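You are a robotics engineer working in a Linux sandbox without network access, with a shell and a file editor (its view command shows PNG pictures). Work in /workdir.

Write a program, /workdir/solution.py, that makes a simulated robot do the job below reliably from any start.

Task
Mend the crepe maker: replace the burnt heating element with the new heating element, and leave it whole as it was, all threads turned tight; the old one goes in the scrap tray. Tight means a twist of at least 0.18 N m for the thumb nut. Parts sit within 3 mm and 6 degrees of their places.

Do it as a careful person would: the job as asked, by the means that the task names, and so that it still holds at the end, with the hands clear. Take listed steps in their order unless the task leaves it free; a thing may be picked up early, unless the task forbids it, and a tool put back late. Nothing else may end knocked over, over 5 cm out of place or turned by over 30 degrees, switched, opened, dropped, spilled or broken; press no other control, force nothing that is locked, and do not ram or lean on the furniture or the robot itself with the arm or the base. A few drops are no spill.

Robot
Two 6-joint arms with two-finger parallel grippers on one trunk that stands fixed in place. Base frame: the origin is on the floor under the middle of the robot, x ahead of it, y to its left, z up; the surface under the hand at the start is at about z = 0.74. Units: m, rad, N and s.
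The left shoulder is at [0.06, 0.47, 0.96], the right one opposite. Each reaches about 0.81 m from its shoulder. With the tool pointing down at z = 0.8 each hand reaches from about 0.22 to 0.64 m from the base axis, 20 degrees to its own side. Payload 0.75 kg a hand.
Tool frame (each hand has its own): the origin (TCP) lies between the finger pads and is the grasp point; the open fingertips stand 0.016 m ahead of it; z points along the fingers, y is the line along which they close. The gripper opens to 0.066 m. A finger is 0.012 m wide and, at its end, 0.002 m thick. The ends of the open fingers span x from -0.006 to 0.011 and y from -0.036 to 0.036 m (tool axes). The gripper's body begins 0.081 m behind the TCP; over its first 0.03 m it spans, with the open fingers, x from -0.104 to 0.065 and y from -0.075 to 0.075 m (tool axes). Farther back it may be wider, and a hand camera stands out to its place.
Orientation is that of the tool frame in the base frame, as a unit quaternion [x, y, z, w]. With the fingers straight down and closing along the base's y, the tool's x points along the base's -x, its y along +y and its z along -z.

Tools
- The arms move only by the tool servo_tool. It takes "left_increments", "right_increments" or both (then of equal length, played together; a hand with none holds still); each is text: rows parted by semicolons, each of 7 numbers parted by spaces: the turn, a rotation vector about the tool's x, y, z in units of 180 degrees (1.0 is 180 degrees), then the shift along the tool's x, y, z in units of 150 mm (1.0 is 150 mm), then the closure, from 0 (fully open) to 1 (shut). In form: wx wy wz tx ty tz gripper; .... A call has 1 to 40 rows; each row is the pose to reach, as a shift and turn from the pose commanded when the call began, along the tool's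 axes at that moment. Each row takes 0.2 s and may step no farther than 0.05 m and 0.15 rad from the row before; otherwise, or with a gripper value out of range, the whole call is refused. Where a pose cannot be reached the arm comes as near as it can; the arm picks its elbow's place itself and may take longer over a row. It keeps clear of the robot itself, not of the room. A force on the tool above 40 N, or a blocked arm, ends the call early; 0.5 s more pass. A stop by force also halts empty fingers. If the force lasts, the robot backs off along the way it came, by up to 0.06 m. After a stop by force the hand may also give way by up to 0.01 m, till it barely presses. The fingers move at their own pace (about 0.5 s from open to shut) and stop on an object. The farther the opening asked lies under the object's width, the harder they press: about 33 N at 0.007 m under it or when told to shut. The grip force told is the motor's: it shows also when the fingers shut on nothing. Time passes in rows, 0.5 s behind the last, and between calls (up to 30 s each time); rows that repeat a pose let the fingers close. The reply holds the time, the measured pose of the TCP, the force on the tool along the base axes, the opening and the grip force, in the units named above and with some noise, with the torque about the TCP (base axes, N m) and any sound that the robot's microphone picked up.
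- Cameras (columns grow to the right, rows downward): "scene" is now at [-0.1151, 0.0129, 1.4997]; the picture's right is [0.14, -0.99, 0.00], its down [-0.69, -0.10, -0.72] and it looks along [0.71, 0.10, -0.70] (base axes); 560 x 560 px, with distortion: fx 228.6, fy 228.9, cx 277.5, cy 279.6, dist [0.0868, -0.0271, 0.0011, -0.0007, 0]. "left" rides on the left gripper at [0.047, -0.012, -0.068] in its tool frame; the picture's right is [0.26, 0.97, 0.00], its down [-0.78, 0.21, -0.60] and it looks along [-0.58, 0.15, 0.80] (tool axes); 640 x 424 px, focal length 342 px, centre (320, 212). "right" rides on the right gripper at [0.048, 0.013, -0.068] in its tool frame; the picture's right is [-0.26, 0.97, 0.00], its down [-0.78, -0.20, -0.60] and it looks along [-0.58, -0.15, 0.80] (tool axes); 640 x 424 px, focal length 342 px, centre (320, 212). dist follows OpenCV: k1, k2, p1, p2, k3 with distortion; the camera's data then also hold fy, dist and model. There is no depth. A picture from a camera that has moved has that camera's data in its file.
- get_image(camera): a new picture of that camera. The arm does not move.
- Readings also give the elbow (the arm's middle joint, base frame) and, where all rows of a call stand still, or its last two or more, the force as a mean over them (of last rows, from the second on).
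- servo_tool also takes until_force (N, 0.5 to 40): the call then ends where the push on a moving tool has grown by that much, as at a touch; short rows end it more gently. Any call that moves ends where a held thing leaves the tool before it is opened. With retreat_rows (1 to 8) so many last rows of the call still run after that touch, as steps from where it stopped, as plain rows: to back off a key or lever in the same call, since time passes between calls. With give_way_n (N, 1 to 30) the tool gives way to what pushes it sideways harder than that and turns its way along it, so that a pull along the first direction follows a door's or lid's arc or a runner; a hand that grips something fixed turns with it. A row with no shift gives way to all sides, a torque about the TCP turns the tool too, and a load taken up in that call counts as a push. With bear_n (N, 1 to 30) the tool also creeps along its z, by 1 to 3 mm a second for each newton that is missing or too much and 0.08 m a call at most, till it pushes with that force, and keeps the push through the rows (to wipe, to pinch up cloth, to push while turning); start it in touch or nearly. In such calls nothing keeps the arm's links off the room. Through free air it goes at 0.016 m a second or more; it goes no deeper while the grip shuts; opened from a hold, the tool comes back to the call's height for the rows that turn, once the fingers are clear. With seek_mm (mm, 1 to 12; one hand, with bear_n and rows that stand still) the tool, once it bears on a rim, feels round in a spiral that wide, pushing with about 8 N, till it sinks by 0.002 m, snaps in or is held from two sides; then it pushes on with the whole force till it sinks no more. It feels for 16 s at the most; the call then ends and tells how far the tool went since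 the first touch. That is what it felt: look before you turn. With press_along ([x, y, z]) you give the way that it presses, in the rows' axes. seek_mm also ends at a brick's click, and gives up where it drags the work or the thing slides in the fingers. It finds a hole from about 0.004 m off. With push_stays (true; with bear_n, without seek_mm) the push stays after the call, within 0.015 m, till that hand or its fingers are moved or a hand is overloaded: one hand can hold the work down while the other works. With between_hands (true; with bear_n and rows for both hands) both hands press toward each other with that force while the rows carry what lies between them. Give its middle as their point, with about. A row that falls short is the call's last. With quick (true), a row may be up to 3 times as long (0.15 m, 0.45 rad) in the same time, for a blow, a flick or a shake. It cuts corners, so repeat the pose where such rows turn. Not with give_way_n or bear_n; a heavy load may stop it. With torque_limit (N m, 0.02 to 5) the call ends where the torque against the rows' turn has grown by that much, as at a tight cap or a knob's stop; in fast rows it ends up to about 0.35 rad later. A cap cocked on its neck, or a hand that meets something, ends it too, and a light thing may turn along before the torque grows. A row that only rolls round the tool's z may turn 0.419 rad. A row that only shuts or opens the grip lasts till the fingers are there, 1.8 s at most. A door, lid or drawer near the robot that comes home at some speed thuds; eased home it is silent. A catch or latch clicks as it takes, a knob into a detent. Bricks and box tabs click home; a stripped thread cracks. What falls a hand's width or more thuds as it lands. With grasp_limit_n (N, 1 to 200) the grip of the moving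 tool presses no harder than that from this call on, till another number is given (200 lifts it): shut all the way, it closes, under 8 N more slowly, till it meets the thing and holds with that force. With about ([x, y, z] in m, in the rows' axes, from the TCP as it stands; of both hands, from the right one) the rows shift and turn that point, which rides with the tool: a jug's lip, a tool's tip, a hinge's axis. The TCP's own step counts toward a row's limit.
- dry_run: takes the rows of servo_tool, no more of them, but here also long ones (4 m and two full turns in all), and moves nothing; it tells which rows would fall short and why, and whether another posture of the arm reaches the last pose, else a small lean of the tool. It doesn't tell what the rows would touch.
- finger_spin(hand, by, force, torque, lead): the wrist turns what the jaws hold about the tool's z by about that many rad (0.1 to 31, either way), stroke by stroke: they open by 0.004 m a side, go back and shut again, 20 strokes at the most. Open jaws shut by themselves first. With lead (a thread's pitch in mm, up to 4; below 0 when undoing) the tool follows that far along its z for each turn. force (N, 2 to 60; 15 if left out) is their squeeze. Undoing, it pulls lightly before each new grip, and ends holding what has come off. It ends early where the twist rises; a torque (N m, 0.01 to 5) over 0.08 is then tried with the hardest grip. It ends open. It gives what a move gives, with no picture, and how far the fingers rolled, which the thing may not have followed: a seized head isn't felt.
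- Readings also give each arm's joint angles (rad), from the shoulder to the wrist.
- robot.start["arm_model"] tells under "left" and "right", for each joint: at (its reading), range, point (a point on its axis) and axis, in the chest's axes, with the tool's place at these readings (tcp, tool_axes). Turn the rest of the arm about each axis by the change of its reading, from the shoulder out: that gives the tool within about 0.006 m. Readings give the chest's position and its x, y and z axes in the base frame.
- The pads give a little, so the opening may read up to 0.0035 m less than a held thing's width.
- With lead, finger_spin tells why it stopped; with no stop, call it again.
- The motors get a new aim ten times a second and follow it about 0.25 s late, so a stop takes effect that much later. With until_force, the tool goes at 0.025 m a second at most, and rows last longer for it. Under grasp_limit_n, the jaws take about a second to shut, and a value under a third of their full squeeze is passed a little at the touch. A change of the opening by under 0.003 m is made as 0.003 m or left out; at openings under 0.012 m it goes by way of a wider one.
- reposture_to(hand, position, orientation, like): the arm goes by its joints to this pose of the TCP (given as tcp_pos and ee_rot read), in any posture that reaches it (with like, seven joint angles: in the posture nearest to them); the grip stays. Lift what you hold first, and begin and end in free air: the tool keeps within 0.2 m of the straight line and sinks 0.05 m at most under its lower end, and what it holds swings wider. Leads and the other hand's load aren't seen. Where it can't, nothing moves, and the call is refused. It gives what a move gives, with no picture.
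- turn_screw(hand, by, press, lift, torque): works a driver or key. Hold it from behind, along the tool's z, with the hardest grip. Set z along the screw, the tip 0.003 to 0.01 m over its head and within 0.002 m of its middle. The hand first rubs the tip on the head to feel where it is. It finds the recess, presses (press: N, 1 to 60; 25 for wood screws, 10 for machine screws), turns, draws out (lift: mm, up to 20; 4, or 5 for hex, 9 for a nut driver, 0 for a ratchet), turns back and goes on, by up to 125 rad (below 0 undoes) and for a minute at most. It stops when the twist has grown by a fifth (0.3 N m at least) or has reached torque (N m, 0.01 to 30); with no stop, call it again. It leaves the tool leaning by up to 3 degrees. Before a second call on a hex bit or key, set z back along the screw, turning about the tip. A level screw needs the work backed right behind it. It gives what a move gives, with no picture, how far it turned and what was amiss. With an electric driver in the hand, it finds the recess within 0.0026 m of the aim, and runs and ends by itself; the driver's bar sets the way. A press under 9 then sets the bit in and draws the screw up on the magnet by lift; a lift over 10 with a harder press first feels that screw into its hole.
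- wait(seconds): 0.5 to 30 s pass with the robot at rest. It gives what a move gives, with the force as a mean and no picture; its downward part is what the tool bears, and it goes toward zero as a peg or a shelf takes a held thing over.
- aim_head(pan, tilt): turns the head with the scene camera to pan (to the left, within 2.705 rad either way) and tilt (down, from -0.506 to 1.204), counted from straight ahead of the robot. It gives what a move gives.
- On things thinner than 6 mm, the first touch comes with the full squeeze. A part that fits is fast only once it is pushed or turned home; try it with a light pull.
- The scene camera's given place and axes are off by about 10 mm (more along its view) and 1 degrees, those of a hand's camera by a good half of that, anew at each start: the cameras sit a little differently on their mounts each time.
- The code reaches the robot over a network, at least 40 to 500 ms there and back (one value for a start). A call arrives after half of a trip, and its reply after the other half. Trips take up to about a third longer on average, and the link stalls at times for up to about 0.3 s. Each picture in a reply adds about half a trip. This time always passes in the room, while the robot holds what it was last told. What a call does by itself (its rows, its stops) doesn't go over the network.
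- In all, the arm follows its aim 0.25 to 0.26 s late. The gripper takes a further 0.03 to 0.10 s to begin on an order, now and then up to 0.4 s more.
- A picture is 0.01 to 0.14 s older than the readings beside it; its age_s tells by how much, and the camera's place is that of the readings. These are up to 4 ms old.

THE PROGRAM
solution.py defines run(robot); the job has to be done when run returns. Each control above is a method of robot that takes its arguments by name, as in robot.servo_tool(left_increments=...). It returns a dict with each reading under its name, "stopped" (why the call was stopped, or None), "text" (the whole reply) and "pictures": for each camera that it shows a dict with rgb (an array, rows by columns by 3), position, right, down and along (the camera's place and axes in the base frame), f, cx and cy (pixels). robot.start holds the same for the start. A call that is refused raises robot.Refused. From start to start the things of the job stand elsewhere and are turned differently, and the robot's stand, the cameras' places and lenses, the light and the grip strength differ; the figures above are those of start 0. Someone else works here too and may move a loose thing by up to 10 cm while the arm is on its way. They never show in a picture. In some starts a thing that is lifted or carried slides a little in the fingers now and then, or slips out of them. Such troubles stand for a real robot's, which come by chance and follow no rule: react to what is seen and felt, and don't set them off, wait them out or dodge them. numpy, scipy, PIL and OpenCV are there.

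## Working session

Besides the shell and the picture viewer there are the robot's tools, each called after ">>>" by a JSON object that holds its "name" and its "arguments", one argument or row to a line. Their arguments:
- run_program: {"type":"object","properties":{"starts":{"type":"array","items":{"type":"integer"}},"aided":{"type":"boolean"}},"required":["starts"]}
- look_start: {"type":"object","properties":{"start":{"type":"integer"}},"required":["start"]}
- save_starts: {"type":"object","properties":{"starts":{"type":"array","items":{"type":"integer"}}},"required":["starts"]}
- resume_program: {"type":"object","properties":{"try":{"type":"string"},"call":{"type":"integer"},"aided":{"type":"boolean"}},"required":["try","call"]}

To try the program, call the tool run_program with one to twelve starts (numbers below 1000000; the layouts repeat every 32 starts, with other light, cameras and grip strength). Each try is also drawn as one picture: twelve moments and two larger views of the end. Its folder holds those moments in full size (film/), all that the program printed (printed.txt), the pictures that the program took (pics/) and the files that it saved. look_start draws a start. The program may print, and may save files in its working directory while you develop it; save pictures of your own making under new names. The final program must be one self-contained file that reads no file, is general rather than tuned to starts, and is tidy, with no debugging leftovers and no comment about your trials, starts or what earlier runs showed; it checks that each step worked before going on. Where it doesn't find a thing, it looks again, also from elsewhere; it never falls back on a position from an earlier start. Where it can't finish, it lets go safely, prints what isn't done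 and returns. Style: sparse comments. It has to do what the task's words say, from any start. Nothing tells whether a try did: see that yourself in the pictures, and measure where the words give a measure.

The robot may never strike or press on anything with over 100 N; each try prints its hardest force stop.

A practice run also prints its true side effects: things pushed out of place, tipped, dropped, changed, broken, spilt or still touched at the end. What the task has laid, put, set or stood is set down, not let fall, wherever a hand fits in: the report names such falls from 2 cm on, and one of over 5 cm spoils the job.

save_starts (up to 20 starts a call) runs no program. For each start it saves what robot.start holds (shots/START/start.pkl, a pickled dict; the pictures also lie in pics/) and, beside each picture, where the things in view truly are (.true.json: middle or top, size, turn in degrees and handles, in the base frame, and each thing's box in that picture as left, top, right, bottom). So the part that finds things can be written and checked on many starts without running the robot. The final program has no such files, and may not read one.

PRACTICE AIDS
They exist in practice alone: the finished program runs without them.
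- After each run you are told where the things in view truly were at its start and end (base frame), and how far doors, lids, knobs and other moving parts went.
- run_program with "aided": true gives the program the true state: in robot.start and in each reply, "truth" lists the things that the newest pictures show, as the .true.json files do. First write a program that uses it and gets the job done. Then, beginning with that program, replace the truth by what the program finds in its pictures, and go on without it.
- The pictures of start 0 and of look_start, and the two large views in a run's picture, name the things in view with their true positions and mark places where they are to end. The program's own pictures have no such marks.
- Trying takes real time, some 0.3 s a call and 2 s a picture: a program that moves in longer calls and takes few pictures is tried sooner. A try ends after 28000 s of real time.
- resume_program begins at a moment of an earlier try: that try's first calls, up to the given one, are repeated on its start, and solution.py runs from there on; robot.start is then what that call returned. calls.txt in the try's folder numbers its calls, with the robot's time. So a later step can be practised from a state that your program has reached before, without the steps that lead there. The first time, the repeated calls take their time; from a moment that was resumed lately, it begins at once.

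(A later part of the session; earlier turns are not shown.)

```bash
cd /workdir/dev; cat src/00_head* src/10_kin* src/20_vision*
```

```text
"""Replaces the heating element of a crepe maker with two soft arms, guided by the hand cameras."""
import cv2
import numpy as np
from scipy.optimize import least_squares
from scipy.spatial.transform import Rotation

MM = 1e-3
DEG = np.pi / 180
TABLE = 0.74
SIDE = {'left': 1.0, 'right': -1.0}
X, Y, Z = np.eye(3)


# ---------------------------------------------------------------- poses

def tf(p=(0, 0, 0), w=(0, 0, 0)):
    T = np.eye(4)
    T[:3, :3] = cv2.Rodrigues(np.array(w, float))[0]
    T[:3, 3] = p
    return T


def inv(T):
    out = np.eye(4)
    out[:3, :3] = T[:3, :3].T
    out[:3, 3] = -T[:3, :3].T @ T[:3, 3]
    return out


def rx(a):
    return tf(w=(a, 0, 0))


def ry(a):
    return tf(w=(0, a, 0))


def rz(a):
    return tf(w=(0, 0, a))


def up(z):
    return tf((0, 0, z))


def rotvec(T):
    return Rotation.from_matrix(T[:3, :3]).as_rotvec()


def twist(T):
    return np.r_[T[:3, 3], rotvec(T)]


def apply(T, P):
    return np.asarray(P, float) @ T[:3, :3].T + T[:3, 3]


def norm(v):
    return np.linalg.norm(v, axis=-1)


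def unit(v):
    return v / (norm(v)[..., None] + 1e-12)


def wrap(a):
    return (a + np.pi) % (2 * np.pi) - np.pi


def yaw_of(T):
    return np.arctan2(T[1, 0] - T[0, 1], T[0, 0] + T[1, 1])


def tilt_of(T):
    return np.arccos(np.clip(T[2, 2], -1, 1))


def flat(x, y, z, yaw):
    return tf((x, y, z), (0, 0, yaw))


def levelled(T, point):
    """The level pose that leaves a point of a thing where it is."""
    return flat(*apply(T, point), yaw_of(T)) @ tf(-point)


def blend(A, B, t):
    return tf((B - A)[:3, 3] * t) @ A @ tf(w=rotvec(inv(A) @ B) * t)


# ---------------------------------------------------------------- arm geometry

LOW = np.array([-3.0, -1.75, 0.2, -2.4, 0.2, -3.0])
HIGH = np.array([3.0, 1.2, 3.05, 2.4, 2.17, 3.0])
UPPER, FORE, HAND = np.array([0.05955, 0, 0.3]), 0.3, 0.1998


def shoulder(side):
    return np.array([0.06, 0.47 * side, 0.96])


def links(side, q):
    A = [tf(shoulder(side), (0, 0, -side * q[0]))]
    A.append(A[-1] @ ry(q[1]))
    A.append(A[-1] @ tf(UPPER, (0, q[2], 0)))
    A.append(A[-1] @ tf((0, 0, FORE), (0, 0, -side * q[3])))
    A.append(A[-1] @ ry(q[4]))
    A.append(A[-1] @ tf((0, 0, HAND), (0, 0, -side * q[5])))
    return A


def forward(side, q):
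    return links(side, q)[-1]


def jacobian(side, q):
    A = links(side, q)
    axes = np.array([T[:3, 1] if i in (1, 2, 4) else -side * T[:3, 2] for i, T in enumerate(A)])
    return np.c_[np.cross(axes, [(A[-1] - T)[:3, 3] for T in A]), axes].T


def inverse(side, T):
    """Joints for a tool pose, elbow up; NaN where the wrist is out of reach."""
    w = T[:3, 3] - HAND * T[:3, 2] - shoulder(side)
    upper, crook = norm(UPPER), np.arctan2(UPPER[0], UPPER[2])
    cosine = (w @ w - upper ** 2 - FORE ** 2) / (2 * upper * FORE)
    if abs(cosine) > 1:
        return np.full(6, np.nan)
    bend, waist = np.arccos(cosine), np.arctan2(w[1], w[0])
    lift = np.arctan2(norm(w[:2]), w[2]) - np.arctan2(FORE * np.sin(bend), upper + FORE * cosine) - crook
    R = inv(rz(waist) @ ry(lift + bend + crook)) @ T
    return np.array([-side * waist, lift, bend + crook, -side * np.arctan2(R[1, 2], R[0, 2]),
                     np.arccos(np.clip(R[2, 2], -1, 1)), -side * np.arctan2(R[2, 1], -R[2, 0])])


def down(p, yaw=0.0, pitch=0.0):
    """Fingers down. At yaw 0 they close along y and the camera looks along +x; pitch tips them that way."""
    return tf(p) @ rz(yaw) @ ry(np.pi - pitch)


# ---------------------------------------------------------------- fitting outlines to pictures

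# Doubts of a pose, along and about its axes.
TRACKED = np.array([4 * MM] * 3 + [1 * DEG] * 3)
ROUGH = np.array([15 * MM] * 3 + [4 * DEG] * 3)
FAR = np.array([20 * MM, 20 * MM, 8 * MM, 1 * DEG, 1 * DEG, 5 * DEG])
LYING = np.array([8 * MM, 8 * MM, 3 * MM, 0.7 * DEG, 0.7 * DEG, 5 * DEG])
HELD = np.array([3 * MM] * 3 + [4 * DEG] * 3)
LOOSE = np.array([10 * MM] * 3 + [12 * DEG] * 3)


class Shape:
    """Outline samples and hiding solids of a rigid thing. Built in mm, kept in m."""

    def __init__(self, step=1.5):
        self.step, self.data, self.solids = step, np.zeros((0, 17)), []
        self.weight = 1.0

    def curve(self, P, T, length, r=0.0, side=0, faces=None, own=-1):
        row = np.zeros((len(P), 17))
        row[:, :3], row[:, 3:6] = P * MM, T
        row[:, 6:11] = r * MM, side, own, length / len(P) * MM, self.weight
        if faces is not None:
            row[:, 11:] = np.ravel(faces)
        self.data = np.vstack([self.data, row])

    def join(self, other, shift=np.zeros(3)):
        data = other.data.copy()
        data[:, :3] += shift
        data[data[:, 8] >= 0, 8] += len(self.solids)
        self.data = np.vstack([self.data, data])
        self.solids += [(kind, a + shift, b + shift * (1 if kind == 'box' else Z)) for kind, a, b in other.solids]
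        return self

    def line(self, a, b, **kw):
        a, b = np.array(a, float), np.array(b, float)
        n = max(2, int(norm(b - a) / self.step + 0.37))
        self.curve(a + np.outer((np.arange(n) + 0.5) / n, b - a), unit(b - a), norm(b - a), **kw)

    def circle(self, x, y, z, radius, span=(0, 2 * np.pi), **kw):
        length = radius * (span[1] - span[0])
        n = max(10, int(length / self.step + 0.37))
        a = span[0] + (np.arange(n) + 0.5) / n * (span[1] - span[0])
        c, s = np.cos(a), np.sin(a)
        self.curve(np.c_[x + radius * c, y + radius * s, z + 0 * a], np.c_[-s, c, 0 * a], length, **kw)

    def box(self, lo, hi, r=0.0, foot=True):
        lo, hi = np.minimum(lo, hi).astype(float), np.maximum(lo, hi).astype(float)
        self.solids.append(('box', (lo + 0.3 + 0.3 * r) * MM, (hi - 0.3 - 0.3 * r) * MM))
        for k, i, j in ((0, 1, 2), (1, 2, 0), (2, 0, 1)):
            for si, sj in ((-1, -1), (-1, 1), (1, -1), (1, 1)):
                if not foot and ((i == 2 and si < 0) or (j == 2 and sj < 0)):
                    continue
                a = lo + r
                a[i], a[j] = (hi[i] - r if si > 0 else a[i]), (hi[j] - r if sj > 0 else a[j])
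                b = a.copy()
                b[k] = hi[k] - r
                if r == 0:
                    self.line(a, b)
                    continue
                for side in (-1, 1):
                    self.line(a, b, r=r, side=side, faces=(si * np.eye(3)[i], sj * np.eye(3)[j]),
                              own=len(self.solids) - 1)

    def drum(self, x, y, r, z0, z1, foot=True, top=True):
        self.solids.append(('drum', np.array([x, y, z0 + 0.2]) * MM, np.array([r - 0.3, 0, z1 - 0.2]) * MM))
        for z in [z0] * foot + [z1] * top:
            self.circle(x, y, z, r)
        for side in (-1, 1):
            self.line((x, y, z0), (x, y, z1), r=r, side=side, own=len(self.solids) - 1)

    def hides(self, P, eye, own=-1):
        hidden = np.zeros(len(P), bool)
        D = eye - P
        D[np.abs(D) < 1e-9] = 1e-9
        for k, (kind, a, b) in enumerate(self.solids):
            t0, t1 = (a - P) / D, (b - P) / D
            near, far = np.minimum(t0, t1), np.maximum(t0, t1)
            if kind == 'box':
                near, far = near.max(1), far.min(1)
            else:
                o, d = P[:, :2] - a[:2], D[:, :2]
                dd = (d * d).sum(1)
                mid = -(o * d).sum(1) / dd
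                half2 = mid ** 2 - ((o * o).sum(1) - b[0] ** 2) / dd
                half = np.where(half2 > 0, np.sqrt(np.abs(half2)), -1.0)
                near, far = np.maximum(near[:, 2], mid - half), np.minimum(far[:, 2], mid + half)
            hidden |= (far > np.maximum(near, 0)) & (near < 1) & (own != k)
        return hidden

    def distance(self, P):
        """How far points lie outside the solids."""
        return np.min([np.maximum(a - P, P - b).max(1) if kind == 'box' else
                       np.max([norm(P[:, :2] - a[:2]) - b[0], a[2] - P[:, 2], P[:, 2] - b[2]], 0)
                       for kind, a, b in self.solids], 0)

    def cloud(self, T=np.eye(4)):
        return apply(T, self.data[::3, :3])

    def points(self, eye):
        d = self.data
        P, T, r = d[:, :3], d[:, 3:6], d[:, 6]
        across = eye - P
        across -= T * (across * T).sum(1)[:, None]
        sine = np.clip(r / (norm(across) + 1e-9), 0, 1)[:, None]
        across = unit(across)
        n = d[:, 7:8] * np.cross(T, across) * np.sqrt(1 - sine ** 2) + across * sine
        facing = ((n * d[:, 11:14]).sum(1) >= 0) & ((n * d[:, 14:17]).sum(1) >= 0)
        return P + r[:, None] * n, facing


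class Picture:
    """A camera picture with its lens, edge maps and a mask of the pixels that may be used."""

    def __init__(self, raw):
        self.rgb = np.ascontiguousarray(raw['rgb'])
        self.K = np.array([[raw['f'], 0, raw['cx']], [0, raw.get('fy', raw['f']), raw['cy']], [0, 0, 1.0]])
        if 'dist' in raw:
            self.rgb = cv2.undistort(self.rgb, self.K, np.array(raw['dist'], float))
        self.h, self.w = self.rgb.shape[:2]
        self.pose = tf(raw['position'], Rotation.from_matrix(np.c_[raw['right'], raw['down'], raw['along']]).as_rotvec())
        level = np.percentile(self.rgb[..., 1], 80) + 10.0
        self.soft = cv2.GaussianBlur(np.sqrt((self.rgb.astype(np.float32) + 4) / level), (0, 0), 0.8)
        self.free = np.ones((self.h, self.w), np.uint8)
        self.maps = {}

    def project(self, P):
        return P[..., :2] / np.maximum(P[..., 2:], 1e-3) * self.K.diagonal()[:2] + self.K[:2, 2] - 0.5

    def ray(self, uv):
        uv = np.asarray(uv, float)
        return np.concatenate([(uv + 0.5 - self.K[:2, 2]) / self.K.diagonal()[:2], np.ones_like(uv[..., :1])], -1)

    def on_level(self, uv, z):
        d = self.ray(uv) @ self.pose[:3, :3].T
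        return self.pose[:3, 3] + d * ((z - self.pose[2, 3]) / np.minimum(d[..., 2:], -1e-3))

    def pixel(self, P):
        return self.project(apply(inv(self.pose), P))

    def usable(self, uv, margin=3):
        u, v = np.round(uv[..., 0]).astype(int), np.round(uv[..., 1]).astype(int)
        inside = (u >= margin) & (u < self.w - margin) & (v >= margin) & (v < self.h - margin)
        return inside & (self.free[np.clip(v, 0, self.h - 1), np.clip(u, 0, self.w - 1)] > 0)

    def blank(self, shape, T):
        """Leaves out the edges of a thing that is known to be at the pose T."""
        for u, v in outline(self, shape, inv(self.pose) @ T, spacing=2.0)[2]:
            cv2.circle(self.free, (round(u), round(v)), 2, 0, -1)
        self.maps = {}

    def sample(self, uv, image=None):
        uv = uv.astype(np.float32)
        return cv2.remap(self.soft if image is None else image, uv[..., 0], uv[..., 1], cv2.INTER_LINEAR,
                         borderMode=cv2.BORDER_REPLICATE)

    def edge_maps(self, blur):
        """Nearness to an edge, for each of twelve directions."""
        if blur not in self.maps:
            soft = cv2.GaussianBlur(self.soft, (0, 0), 0.6)
            gx, gy = cv2.Sobel(soft, -1, 1, 0, scale=0.125), cv2.Sobel(soft, -1, 0, 1, scale=0.125)
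            xx, yy, xy = (cv2.GaussianBlur(g.sum(2), (0, 0), 1) for g in (gx * gx, gy * gy, gx * gy))
            angle = 0.5 * np.arctan2(2 * xy, xx - yy)
            size = np.sqrt(np.hypot(xx - yy, 2 * xy))
            size = size ** 2 / (size ** 2 + 0.035 ** 2) * self.free
            grow = cv2.getStructuringElement(cv2.MORPH_ELLIPSE, (blur | 1, blur | 1))
            maps = []
            for k in range(12):
                m = (size * np.cos(angle - k * np.pi / 12) ** 24).astype(np.float32)
                m = cv2.GaussianBlur(cv2.dilate(m, grow), (0, 0), max(0.5, blur / 2.5))
                maps.append(np.pad((m - 0.6 * cv2.blur(m, (41, 41))) * self.free, 1))
            self.maps[blur] = np.array(maps)
        return self.maps[blur]

    def support(self, uv, normal, blur):
        k = np.round(np.arctan2(normal[..., 1], normal[..., 0]) * 12 / np.pi).astype(int) % 12
        u = np.clip(uv[..., 0] + 1.5, 0, self.w + 1).astype(int)
        v = np.clip(uv[..., 1] + 1.5, 0, self.h + 1).astype(int)
        return self.edge_maps(blur)[k, v, u]

    def edges_near(self, uv, normal, reach):
        """Offsets along the normals, and strengths, of the edges that cross them."""
        pitch = 0.5 if reach < 5 else 1.0
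        s = np.arange(-reach - 1.5, reach + 1.6, pitch)
        line = uv[:, None] + s[None, :, None] * normal[:, None]
        along = normal[:, None, ::-1] * (1, -1)
        profile = sum(self.sample(line + t * along) for t in (-1.5, 0, 1.5)) / 3
        g = norm(profile[:, 2:] - profile[:, :-2]) / (2 * pitch)
        a, b, c = g[:, :-2], g[:, 1:-1], g[:, 2:]
        peak = (b > a) & (b >= c) & (b > 0.012) & self.usable(line[:, 2:-2], 1)
        offset = s[2:-2] + pitch * np.clip(0.5 * (a - c) / np.minimum(a - 2 * b + c, -1e-9), -0.5, 0.5)
        return offset, np.where(peak, b ** 2 / (b ** 2 + 0.03 ** 2) * np.sqrt(b / (g.max(1)[:, None] + 1e-9)), 0)


def outline(pic, shape, T, others=(), spacing=3.0, margin=None):
    """The visible samples of a shape at pose T in the camera: rows, points, pixels, normals, weights."""
    eye = inv(T)[:3, 3]
    P, ok = shape.points(eye)
    C = apply(T, P)
    uv = pic.project(C)
    run = pic.project(C + shape.data[:, 9:10] * (shape.data[:, 3:6] @ T[:3, :3].T)) - uv
    length = np.minimum(norm(run), spacing)
    ok &= (C[:, 2] > 0.02) & (np.diff(np.floor(np.cumsum(length) / spacing + 1e-6), prepend=0) > 0)
    ok &= pic.usable(uv) if margin is None else (np.abs(uv - pic.K[:2, 2]) < pic.K[:2, 2] + margin).all(1)
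    rows = np.flatnonzero(ok)
    rows = rows[~shape.hides(P[rows], eye, shape.data[rows, 8])]
    for other, place in others:
        back = inv(place)
        rows = rows[~other.hides(apply(back, C[rows]), back[:3, 3])]
    return rows, P[rows], uv[rows], unit(run[rows])[:, ::-1] * (1, -1), shape.data[rows, 10]


class Fit:
    """A pose in a camera, how sure it is, and how much of the outline the picture bears out."""

    def __init__(self, T, info, share=0.0, count=0.0):
        self.T, self.info, self.share, self.count = T, info, share, count
        self.merit = count * (2 - 1 / max(share, 0.01))


def refine(pic, shape, T, spread, others=(), reaches=(12, 8, 5, 3, 2), prior=None):
    """Pulls the outline onto the picture's edges. spread: doubt of the prior along and about the shape's axes."""
    prior = T if prior is None else prior
    stiff = np.diag(1 / np.square(spread)) if np.ndim(spread) == 1 else spread
    fit = Fit(T, np.zeros((6, 6)))
    for reach in reaches:
        rows, P, uv, normal, weight = outline(pic, shape, T, others)
        if len(rows) < 6:
            return Fit(T, np.zeros((6, 6)))
        offset, strength = pic.edges_near(uv, normal, reach)
        for scale in (reach / 1.5, reach / 2.2, reach / 3, reach / 3):
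            C = apply(T, P)
            miss = offset - ((pic.project(C) - uv) * normal).sum(1)[:, None]
            vote = strength / (1 + (miss / scale) ** 2) ** 2
            best = vote.argmax(1)[:, None]
            miss, vote = np.take_along_axis(miss, best, 1)[:, 0], np.take_along_axis(vote, best, 1)[:, 0]
            slope = np.c_[normal, -(normal * C[:, :2]).sum(1) / C[:, 2]] * (pic.K[0, 0] / C[:, 2:]) @ T[:3, :3]
            J = np.c_[slope, np.cross(P, slope)]
            w = vote * weight / (1.0 + scale ** 2)
            info = J.T @ (J * w[:, None])
            step = np.linalg.solve(info + stiff, J.T @ (w * miss) - stiff @ twist(inv(prior) @ T))
            T = T @ tf(step[:3], step[3:])
        good = ((strength > 0.2) & (np.abs(miss[:, None] + offset - np.take_along_axis(offset, best, 1)) < 1.3)).any(1)
        fit = Fit(T, info, float(good @ weight / weight.sum()), float(good @ weight))
    return fit


def swing(pic, shape, T, others=(), reach=48, rolls=(0,), zooms=(1,), keep=3):
    """Poses that fit best when the camera is swung by up to reach pixels."""
    blur = 5 if reach > 20 else 3
    steps = np.arange(-reach, reach + 1, blur - 1.0)
    shifts = np.stack(np.meshgrid(steps, steps), -1).reshape(-1, 2)
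    rows, P, uv, normal, weight = outline(pic, shape, T, others, spacing=6.0, margin=60)
    if len(rows) < 6:
        return [T]
    C = apply(T, P)
    middle = unit(unit(C).mean(0))
    turns = Rotation.from_rotvec(np.c_[-shifts[:, 1], shifts[:, 0], 0 * shifts[:, 0]] / pic.K[0, 0]).as_matrix()
    found = []
    for roll in rolls:
        for zoom in zooms:
            move = tf(middle * (zoom - 1) * norm(C).mean(), middle * roll)
            score = pic.support(pic.project(apply(move, C) @ turns.transpose(0, 2, 1)), normal, blur) @ weight
            grid = score.reshape(len(steps), -1).astype(np.float32)
            for k in np.flatnonzero(grid == cv2.dilate(grid, np.ones((3, 3)))):
                found.append((score[k], k, move))
    found.sort(key=lambda f: -f[0])
    return [tf(w=Rotation.from_matrix(turns[k]).as_rotvec()) @ move @ T for _, k, move in found[:keep]]


def find(pic, shape, T, spread, others=(), reach=18):
    """Fits a shape that is expected near the pose T, given in the base frame like those of the things that hide it."""
    back = inv(pic.pose)
    T, others = back @ T, [(other, back @ P) for other, P in others]
    steps = np.arange(-(reach // 40), reach // 40 + 1)
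    starts = [T] + swing(pic, shape, T, others, reach, 0.06 * steps, 1 + 0.045 * steps, keep=len(steps) + 1)
    return max((refine(pic, shape, S, spread, others, prior=T) for S in starts), key=lambda f: f.count)


def scan(pic, shape, poses, size, blur, keep=6, face_on=0.0):
    """Those of the poses, each shifted level by up to size, that fit the picture best; four to a place at most.
    face_on is the least cosine between a pose's z axis and the line of sight."""
    back = inv(pic.pose)
    pitch = (blur - 1) * max((back @ poses[0])[2, 3], 0.1) / pic.K[0, 0]
    axes = [np.arange(-half, half + pitch, pitch) for half in np.broadcast_to(size, 2)]
    grid = np.stack(np.meshgrid(*axes, [0.0], indexing='ij'), -1).reshape(-1, 3)
    found, best = [], []
    for pose in poses:
        rows, P, uv, normal, weight = outline(pic, shape, back @ pose, spacing=4.0, margin=np.inf)
        if len(rows) < 6:
            continue
        few = slice(None, None, len(rows) // 90 + 1)
        C = (apply(back @ pose, P[few])[None] + (grid @ back[:3, :3].T)[:, None]).astype(np.float32)
        score = pic.support(pic.project(C), normal[few], blur) @ weight[few] / weight[few].sum()
        score *= np.abs(unit(C.mean(1)) @ (back @ pose)[:3, 2]) >= face_on
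        field = score.reshape(len(axes[0]), -1).astype(np.float32)
        peaks = np.flatnonzero(field == cv2.dilate(field, np.ones((5, 5))))
        found += [(score[k], tf(grid[k]) @ pose) for k in peaks[np.argsort(-score[peaks])[:4]]]
    for _, T in sorted(found, key=lambda f: -f[0]):
        if len(best) < keep and sum(norm(pic.pixel(T[:3, 3]) - pic.pixel(B[:3, 3])) < 4 * blur for B in best) < 4:
            best.append(T)
    return best


def spin(pic, shape, core, T):
    """Fits the round core of a shape near T, and turns the shape about it to where it fits best."""
    T = find(pic, core, T, LOOSE).T

    def score(turned):
        rows, P, uv, normal, weight = outline(pic, shape, turned, margin=np.inf)
        return (pic.support(uv, normal, 7) - 0.25 * pic.usable(uv)) @ weight / (weight.sum() + 1e-9)

    return pic.pose @ max((T @ rz(a) for a in np.arange(0, 360, 4) * DEG), key=score)


def in_view(pic, shape, T, others):
    """The share of a shape's outline that shows in the usable part of the picture."""
    back = inv(pic.pose)
    shown = outline(pic, shape, back @ T, [(other, back @ P) for other, P in others])[4]
    return shown.sum() / (outline(pic, shape, back @ T, margin=np.inf)[4].sum() + 1e-9)
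```

```bash
cd /workdir/dev; cat src/30_shapes* src/40_arm*
```

```text
# ---------------------------------------------------------------- the things, in mm

MOUNT = {'left': tf((0.0476, -0.0126, -0.068), (-0.5435, -0.4183, 1.2643)),
         'right': tf((0.0476, 0.0126, -0.068), (-0.4479, -0.5818, 1.759))}


def finger_corners(opening, back):
    """The four corners of a finger's cross-section, back mm behind its tip."""
    y, z = opening / 2 / MM, 16 - back
    return np.array([(x, y + thick, z) for thick in (0.099 * back, 2.08 + 0.432 * back)
                     for x in (7.73 + 0.203 * back, -2.06 - 0.359 * back)])


def fingers_shape(opening):
    s = Shape(1.0)
    for mirror in ((1, 1, 1), (1, -1, 1)):
        tip, near, mid, far = (finger_corners(opening, back) * mirror for back in (0, 1, 26, 40))
        s.line(tip[0], tip[1])
        s.line(near[1], far[1])
        s.line(near[2], mid[2])
    return s


def mask_fingers(pic, mount, opening):
    for mirror in ((1, 1, 1), (1, -1, 1)):
        base = np.array([(x, opening / 2 / MM + y, z) for x in (-25, 30) for y in (4, 32) for z in (-22, -55)])
        for P in (np.vstack([finger_corners(opening, back) for back in (0, 62)]), base):
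            uv = pic.project(apply(inv(mount), P * mirror * MM))
            hull = cv2.convexHull(np.clip(uv, -5000, 5000).astype(np.int32))
            cv2.fillConvexPoly(pic.free, hull, 0)
            cv2.polylines(pic.free, [hull], True, 0, 7)


def housing_shape():
    s = Shape()
    s.box((-148, -117.9, 4.2), (148, 117.9, 60.8), r=3.5)
    for g in (-1, 1):
        s.line((147.7 * g, -114, 58.8), (147.7 * g, 114, 58.8))
        s.line((-144, 117.6 * g, 58.8), (144, 117.6 * g, 58.8))
    s.circle(0, 0, 60.5, 99.8)
    for x in (-130, 130):
        s.drum(x, 0, 11.9, 60.5, 103.4)
        s.drum(x, 0, 2.85, 103.4, 122, foot=False, top=False)
    s.drum(0, 0, 9, 61.5, 74.6, top=False)
    s.drum(0, 0, 2.85, 74.6, 97.5, foot=False, top=False)
    s.box((-21.8, -89.8, 60.5), (21.8, -60.2, 65.8), foot=False)
    return s


def disc_shape():
    s = Shape()
    s.drum(0, 0, 109.4, 34.8, 42.8)
    s.drum(0, 0, 107.4, 0, 34.8, top=False)
    return s


def plate_shape():
    s = disc_shape()
    for g in (-1, 1):
        s.box((100 * g, -17.9, 31), (165 * g, 17.9, 36.5))
        s.box((157.3 * g, -27.7, 21.2), (176.8 * g, 27.7, 41.6), r=3.7)
        s.circle(130 * g, 0, 36.6, 3.9)
    return s


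def nut_shape():
    s = Shape(1.0)
    s.drum(0, 0, 13.75, 6.3, 18.1)
    s.drum(0, 0, 7.6, 0, 6.3, top=False)
    for z in (0, 18.1):
        s.circle(0, 0, z, 3.05)
    return s


def bar_shape():
    s = Shape()
    s.box((-79.7, -10, 0), (79.7, 10, 10))
    for x in (-50, 0, 50):
        for z in (0, 10):
            s.circle(x, 0, z, 3.63)
    return s


def ring_shape():
    s = Shape()
    for side in (-1, 1):
        s.circle(0, 0, 4.2, 71.9, r=3.9, side=side)
    return s


def element_shape():
    s = ring_shape()
    s.weight = 2.5
    s.box((-19.9, -87.8, 0.5), (19.9, -62.1, 24.6))
    for x in (-9, 9):
        s.circle(x, -75.1, 0.5, 3.15)
    return s


def tray_shape():
    s = Shape(3.0)
    s.box((-110, -107.5, 0), (110, 107.5, 22))
    return s


def patch(x, y0, y1):
    """Points that cover a rectangle on the table."""
    axes = [np.linspace(a, b, int((b - a) / 18) + 2) for a, b in ((-x, x), (y0, y1))]
    return np.stack(np.meshgrid(*axes, [0.0]), -1).reshape(-1, 3) * MM


def hoops(*radii):
    angles = [np.linspace(0, 2 * np.pi, int(r / 2.5) + 2)[1:] for r in radii]
    return np.vstack([r * MM * np.c_[np.cos(a), np.sin(a), 0 * a] for r, a in zip(radii, angles)])


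def attitudes(yaws, pitches, rolls=(0,)):
    return [rz(yaw * DEG) @ ry(pitch * DEG) @ rx(roll * DEG) for roll in rolls for pitch in pitches for yaw in yaws]


HOUSING, PLATE, NUT, BAR = housing_shape(), plate_shape(), nut_shape(), bar_shape()
ELEMENT, TRAY = element_shape(), tray_shape()

# For finding a thing anew: its round core, its middle, and the ways in which it may have come to lie.
CORES = {ELEMENT: ring_shape(), PLATE: disc_shape()}
MIDDLES = {NUT: 12.2 * MM * Z, BAR: 5 * MM * Z, ELEMENT: 4.2 * MM * Z, PLATE: 33 * MM * Z, TRAY: 11 * MM * Z}
RESTS = {NUT: attitudes([0], (0, 46, 90, 180)), BAR: attitudes([0], [0], (0, 90)),
         ELEMENT: attitudes([0], [0]) + attitudes([0], [180], [7])}
FLIP = tf(MIDDLES[ELEMENT]) @ ry(np.pi) @ tf(-MIDDLES[ELEMENT])
ATTITUDES = {NUT: attitudes([0], (0, 180)) + attitudes(range(0, 360, 30), (46, 90)),
             BAR: attitudes(range(0, 180, 8), (0, -22, 22, -45, 45), (0, 90)),
             ELEMENT: [A for k in range(6) for A in attitudes(np.linspace(0, 360, 5 * k + 2)[1:], [13 * k])],
             PLATE: attitudes([0], [0]) + attitudes(range(0, 360, 45), (12, 24)),
             TRAY: attitudes(range(0, 90, 8), [0])}


# ---------------------------------------------------------------- the robot

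class Trouble(Exception):
    pass


FRICTION = np.array([5, 9, 7, 4, 3, 6]) * 1e-3
SLACK = np.array([0, 20, 0, 0, 0, 6]) * 1e-3
STIFFNESS = np.array([75, 180, 180, 50, 130, 20])
ARM_DOUBT = [0.02, 0.012, 0.018, 0.05, 0.04, 0.05] + [0.7 * MM] * 3 + [0.2 * DEG] * 3
OPEN = 0.066


def closure(opening):
    return float(np.clip(1 - opening / OPEN, 0, 1))


class Rig:
    def __init__(self, robot):
        self.robot, self.now = robot, robot.start
        self.state = np.zeros(24)
        self.doubt = np.diag(np.square(ARM_DOUBT * 2 + [0] * 6))
        self.anchor = np.eye(4)
        self.left, self.right = Arm(self, 'left', 0), Arm(self, 'right', 12)

    def call(self, tool, **arguments):
        self.now = {**self.now, **getattr(self.robot, tool)(**arguments)}
        return self.now

    def set_anchor(self, T):
        """Takes a thing that stands level at a known height, somewhere near T, as the mark to learn from."""
        self.anchor = flat(*T[:2, 3], TABLE, yaw_of(T))
        self.doubt[24:], self.doubt[:, 24:] = 0, 0
        self.doubt[24:, 24:] = np.diag(np.square([0.05, 0.05, 0.5 * MM, 0.1 * DEG, 0.1 * DEG, 0.3]))

    def picture(self, camera):
        return Picture(self.call('get_image', camera=camera)['pictures'][camera])

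    def play(self, aims, free=False, **options):
        """Plays a list of commanded poses and finger openings for each arm. False if it was cut short."""
        count = max(len(steps) for steps in aims.values())
        aims = {arm: arm.script(steps, count) for arm, steps in aims.items()}
        for k in range(0, count, 40):
            before = {arm: arm.q for arm in aims}
            rows = {arm.name + '_increments': arm.rows(path[k:k + 40]) for arm, path in aims.items()}
            reply = self.call('servo_tool', **rows, **options)
            cut = bool(reply['stopped']) or 'out of reach' in reply['text']
            for arm, path in aims.items():
                arm.aim = path[k:k + 40][-1][0]
                if cut:
                    arm.aim = arm.read_pose()
                elif free and k + 40 >= count:
                    arm.rebase(before[arm])
            lost = [part for part in map(Arm.lost_load, aims) if part]
            if lost:
                raise Trouble('the %s has slipped out of the fingers' % lost[0].name)
            if cut:
                return False
        return True

    def move(self, aims, free=False):
        if not self.play(aims, free):
            raise Trouble('a move was cut short (%s)' % (self.now['stopped'] or 'out of reach'))

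    def ease(self, *arms):
        """Stops pressing."""
        self.play({arm: [blend(arm.aim, arm.read_pose(), t) for t in (0.5, 1)] for arm in arms})


class Arm:
    """One arm. Poses are true ones: what the joints read, corrected by what the camera has shown."""

    def __init__(self, rig, name, first):
        self.rig, self.name, self.side, self.first = rig, name, SIDE[name], first
        self.aim = self.read_pose()
        self.grip = closure(self.opening)
        self.mount = MOUNT[name]
        self.way = np.zeros(6)
        self.load, self.carried, self.span = None, np.eye(4), 0.0
        self.views = 0

    @property
    def error(self):
        """Offsets of the six joints and of the camera's mount."""
        return self.rig.state[self.first:self.first + 12]

    def read(self, what):
        return self.rig.now[self.name + '_' + what]

    def read_pose(self):
        return tf(self.read('tcp_pos'), Rotation.from_quat(self.read('ee_rot')).as_rotvec())

    @property
    def opening(self):
        return self.read('opening')

    def joints_of(self, T):
        q = inverse(self.side, T)
        read = np.delete(self.read('joint angles'), 2)
        return q if np.abs(q - read).max() < 0.1 else read

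    @property
    def q(self):
        return self.joints_of(self.read_pose())

    def true(self, q):
        return forward(self.side, q + self.error[:6])

    @property
    def pose(self):
        return self.true(self.q)

    @property
    def load_pose(self):
        return self.camera(self.q) @ self.carried

    def placing(self, P):
        """The tool pose that brings the load to the pose P."""
        return P @ inv(self.load_pose) @ self.pose

    def solve(self, T):
        return inverse(self.side, T) - self.error[:6]

    def reaches(self, *poses, spare=0.0):
        q, margin = np.array([self.solve(T) for T in poses]), spare * np.array([0.1, 0.1, 0.45, 0.1, 0.1, 0.1])
        return bool(np.all(q > LOW + margin) and np.all(q < HIGH - margin))

    def holds(self, width):
        return abs(self.opening - width) < 0.0045

    def lost_load(self):
        part = self.load
        if part and self.grip == 1 and self.opening < self.span - 0.006:
            part.pose, part.astray, self.load = self.load_pose, True, None
            return part
        return None

    def sag(self, q):
        """How far the joints have to be led to bear the load."""
        return jacobian(self.side, q)[2] * self.load.weight / STIFFNESS if self.load and self.load.weight else 0.0

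    def lead(self):
        return self.joints_of(self.aim) - self.q - self.sag(self.q)

    def rebase(self, before):
        """After a move through free air the command can only be a friction's breadth from the joints."""
        q, lead = self.q, np.clip(self.lead(), -1.4 * FRICTION, 1.4 * FRICTION)
        self.aim = forward(self.side, q + self.sag(q) + np.where(np.abs(q - before) > 0.012, self.way * FRICTION, lead))

    def script(self, steps, count):
        aim, out = self.aim, []
        for step in steps:
            if np.ndim(step):
                aim = step
            else:
                self.grip = closure(step)
            out.append((aim, self.grip))
        return out + out[-1:] * (count - len(out))

    def rows(self, script):
        back = inv(self.aim)
        return '; '.join(' '.join('%.6f' % v for v in (*rotvec(back @ T) / np.pi, *(back @ T)[:3, 3] / 0.15, grip))
                         for T, grip in script)

    def aims(self, joints):
        """Commands that lead each joint by its friction, so that the tool follows the path."""
        q, lead, out = self.q, np.clip(self.lead(), -2 * FRICTION, 2 * FRICTION), []
        for target in joints:
            moves = np.abs(target - q) > 2.5e-3
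            self.way = np.where(moves, np.sign(target - q), self.way)
            lead = np.where(moves, self.way * FRICTION, lead)
            q = np.where(moves, target, q)
            out.append(forward(self.side, q + lead + self.sag(q)))
        return out

    def straight(self, A, B, step):
        move = twist(inv(A) @ B)
        n = int(max(norm(move[:3]) / step, norm(move[3:]) / 0.1)) + 1
        return [self.solve(blend(A, B, k / n)) for k in range(1, n + 1)]

    def arc(self, A, B):
        """Joints from pose A to pose B: straight for a load if the arm can, else an arc that never dips below both.
        A long roll is made first, by itself."""
        a, b = self.solve(A), self.solve(B)
        n = int(max(np.abs(b - a)[:5].max() / 0.09, norm((B - A)[:3, 3]) / 0.03)) + 1
        excess = b[5] - a[5] - np.clip(b[5] - a[5], -0.06 * n - 0.3, 0.06 * n + 0.3)
        rolls = int(np.ceil(abs(excess) / 0.39))
        joints = [a + np.eye(6)[5] * excess * k / rolls for k in range(rolls + 1)] if rolls else []
        a = a + np.eye(6)[5] * excess
        middle = apply(inv(self.pose) @ self.load_pose, self.load.middle) if self.load else np.zeros(3)
        for n in range(n, 99):
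            poses = [self.true(a + (b - a) * k / n) for k in range(n + 1)]
            line = np.linspace(apply(poses[0], middle), apply(B, middle), n + 1)
            direct = [tf(p - apply(T, middle)) @ T for p, T in zip(line, poses)]
            if self.load and self.reaches(*direct, spare=-0.3):
                poses = direct
            else:
                poses = [self.above(T, min(A[2, 3], B[2, 3])) for T in poses]
            steps = np.array([twist(inv(S) @ T) for S, T in zip(poses, poses[1:])])
            if norm(steps[:, :3]).max() < 0.033 and norm(steps[:, 3:]).max() < 0.115:
                break
        return joints + [self.solve(T) for T in poses[1:]]

    def checked(self, joints):
        if np.isnan(joints).any() or (np.abs(np.clip(joints[-1], LOW, HIGH) - joints[-1]) > 0.1).any():
            raise Trouble('a pose is out of reach of the %s arm' % self.name)
        return self.aims(joints)

    def eased(self, joints):
        """Slows a fast path at its end, so that the arm does not run past it."""
        last = joints[-1] - ([self.q] + joints)[-2]
        fast = np.abs(last[:5]).max() > 0.028
        return self.checked(joints[:-1] + [joints[-1] - last * k for k in ((0.5, 0.17, 0) if fast else [0])])

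    def path(self, poses, step=0.02):
        return self.eased([q for A, B in zip([self.pose] + list(poses), poses) for q in self.straight(A, B, step)])

    def above(self, T, height):
        """The pose T raised to a height, or as far as the arm reaches."""
        poses = (up(share * max(0, height - T[2, 3])) @ T for share in (1, 0.85, 0.7, 0.5, 0.25))
        return next((P for P in poses if self.reaches(P, spare=-0.3)), T)

    def route(self, T, height=0.0):
        """Up, across with the tool no lower than height, and down."""
        A, B = self.above(self.pose, height), self.above(T, height)
        self.checked([self.solve(A), self.solve(B)])
        return self.eased(self.straight(self.pose, A, 0.03) * int(height > self.pose[2, 3]) + self.arc(A, B)
                          + self.straight(B, T, 0.03) * int(height > T[2, 3]))

    def swing(self, T, height=0.0):
        self.rig.move({self: self.route(T, height)}, free=True)

    def line(self, *poses, step=0.02, free=True):
        self.rig.move({self: self.path(poses, step)}, free)

    def fingers(self, opening):
        self.rig.play({self: [opening]})

    def joint_steps(self, point, shift, turn=None):
        """Steps of the shoulder and the wrist that shift a point held by the hand and turn it about the vertical."""
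        J = jacobian(self.side, self.q + self.error[:6])
        J = np.vstack([J[:3] + np.cross(J[3:].T, point - self.pose[:3, 3]).T, J[5]])
        used, wanted = ([1, 3, 4], shift) if turn is None else ([1, 3, 4, 5], np.r_[shift, turn])
        steps = np.zeros(6)
        steps[used] = np.linalg.solve(J[:len(used), used], wanted)
        return steps

    def nudged(self, steps):
        """Commands for small steps of single joints; one that turns back first takes up its slack."""
        way = np.where(steps != 0, np.sign(steps), self.way)
        start, self.way = self.joints_of(self.aim) + (way - self.way) / 2 * SLACK, way
        n = int(np.abs(steps).max() / 0.012) + 1
        return [forward(self.side, start + steps * k / n) for k in range(1, n + 1)]

    def pressing(self, T, force):
        """The command that holds the tool at T while it exerts a force."""
        q = self.solve(T)
        return forward(self.side, q + jacobian(self.side, q)[:3].T @ force / STIFFNESS)

    def settle(self, T, tolerance=1.8 * MM):
        for _ in range(2):
            miss = (self.pose - T)[:3, 3]
            if norm(miss) < tolerance:
                return
            if miss[2] > 4 * MM and self.read('force')[2] > 12:
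                raise Trouble('the fingers have come down on something')
            self.line(T)

    def approach(self, T):
        """Lines up with the pose T and goes there along the fingers."""
        x, y, z = apply(inv(T), self.pose[:3, 3])
        if np.hypot(x, y) > 6 * MM:
            self.line(T @ up(z), step=0.012)
        self.line(*[T @ up(max(z, -0.025))] * int(np.hypot(x, y) > 3 * MM), T, step=0.012)
        self.settle(T)

    # the camera

    def camera(self, q):
        return self.true(q) @ tf(self.error[6:9], self.error[9:]) @ self.mount

    def look(self, mask=True):
        pic = self.rig.picture(self.name)
        pic.q = self.q
        pic.pose = self.camera(pic.q)
        if mask:
            mask_fingers(pic, self.mount, self.opening)
        return pic

    def view(self, target, distance, yaw, pitch=0.0, row=0.25):
        """The tool pose that shows a point above the middle of the picture."""
        T = down((0, 0, 0), yaw, pitch)
        return tf(np.asarray(target) - apply(T @ self.mount, unit(np.array([0, -row, 1])) * distance)) @ T

    def find_mount(self):
        """Finds where the camera sits, from the fingers' outline at two openings."""
        prior, spread = inv(MOUNT[self.name]), np.array([4 * MM] * 3 + [0.4 * DEG] * 3)
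        stiff = np.diag(spread ** -2)
        for opening in (OPEN, 0.036):
            self.fingers(opening)
            pic, shape = self.look(mask=False), fingers_shape(self.opening)
            starts = swing(pic, shape, prior, zooms=(0.88, 0.94, 1, 1.06, 1.12), keep=8) if opening == OPEN else [prior]
            fit = max((refine(pic, shape, T, stiff, prior=prior) for T in starts), key=lambda f: f.count)
            log('mount %.2f' % fit.share, mmdeg(MOUNT[self.name] @ fit.T))
            if fit.share < 0.8:
                self.fingers(OPEN)
                return False
            prior, stiff = fit.T, stiff + fit.info
        self.mount = inv(prior)
        self.fingers(OPEN)
        return True

    def learn(self, pic, fit, creep=0.0):
        """Kalman update of the arms' offsets and the anchor's pose from a view of the anchor."""
        rig = self.rig
        P, joints = rig.doubt, np.arange(6) + self.first
        P[joints, joints] += 0.7e-3 ** 2
        P[[24, 25, 29], [24, 25, 29]] += np.square([1, 1, 6]) * creep ** 2
        state, anchor = rig.state, rig.anchor

        def residual(x):
            rig.state = state + x[:24]
            return twist(inv(fit.T) @ inv(self.camera(pic.q)) @ anchor @ tf(x[24:27], x[27:]))

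        R = 4 * np.linalg.inv(fit.info + np.eye(6)) + np.diag(np.square([0.2 * MM] * 3 + [0.1 * DEG] * 3))
        x = np.zeros(30)
        for _ in range(2):
            r = residual(x)
            H = np.array([(residual(x + 1e-5 * e) - r) / 1e-5 for e in np.eye(30)]).T
            K = P @ H.T @ np.linalg.inv(H @ P @ H.T + R)
            x = K @ (H @ x - r)
        rig.state, rig.anchor = state + x[:24], anchor @ tf(x[24:27], x[27:])
        rig.doubt = P - K @ H @ P
        self.views += 1
        pic.pose = self.camera(pic.q)
```

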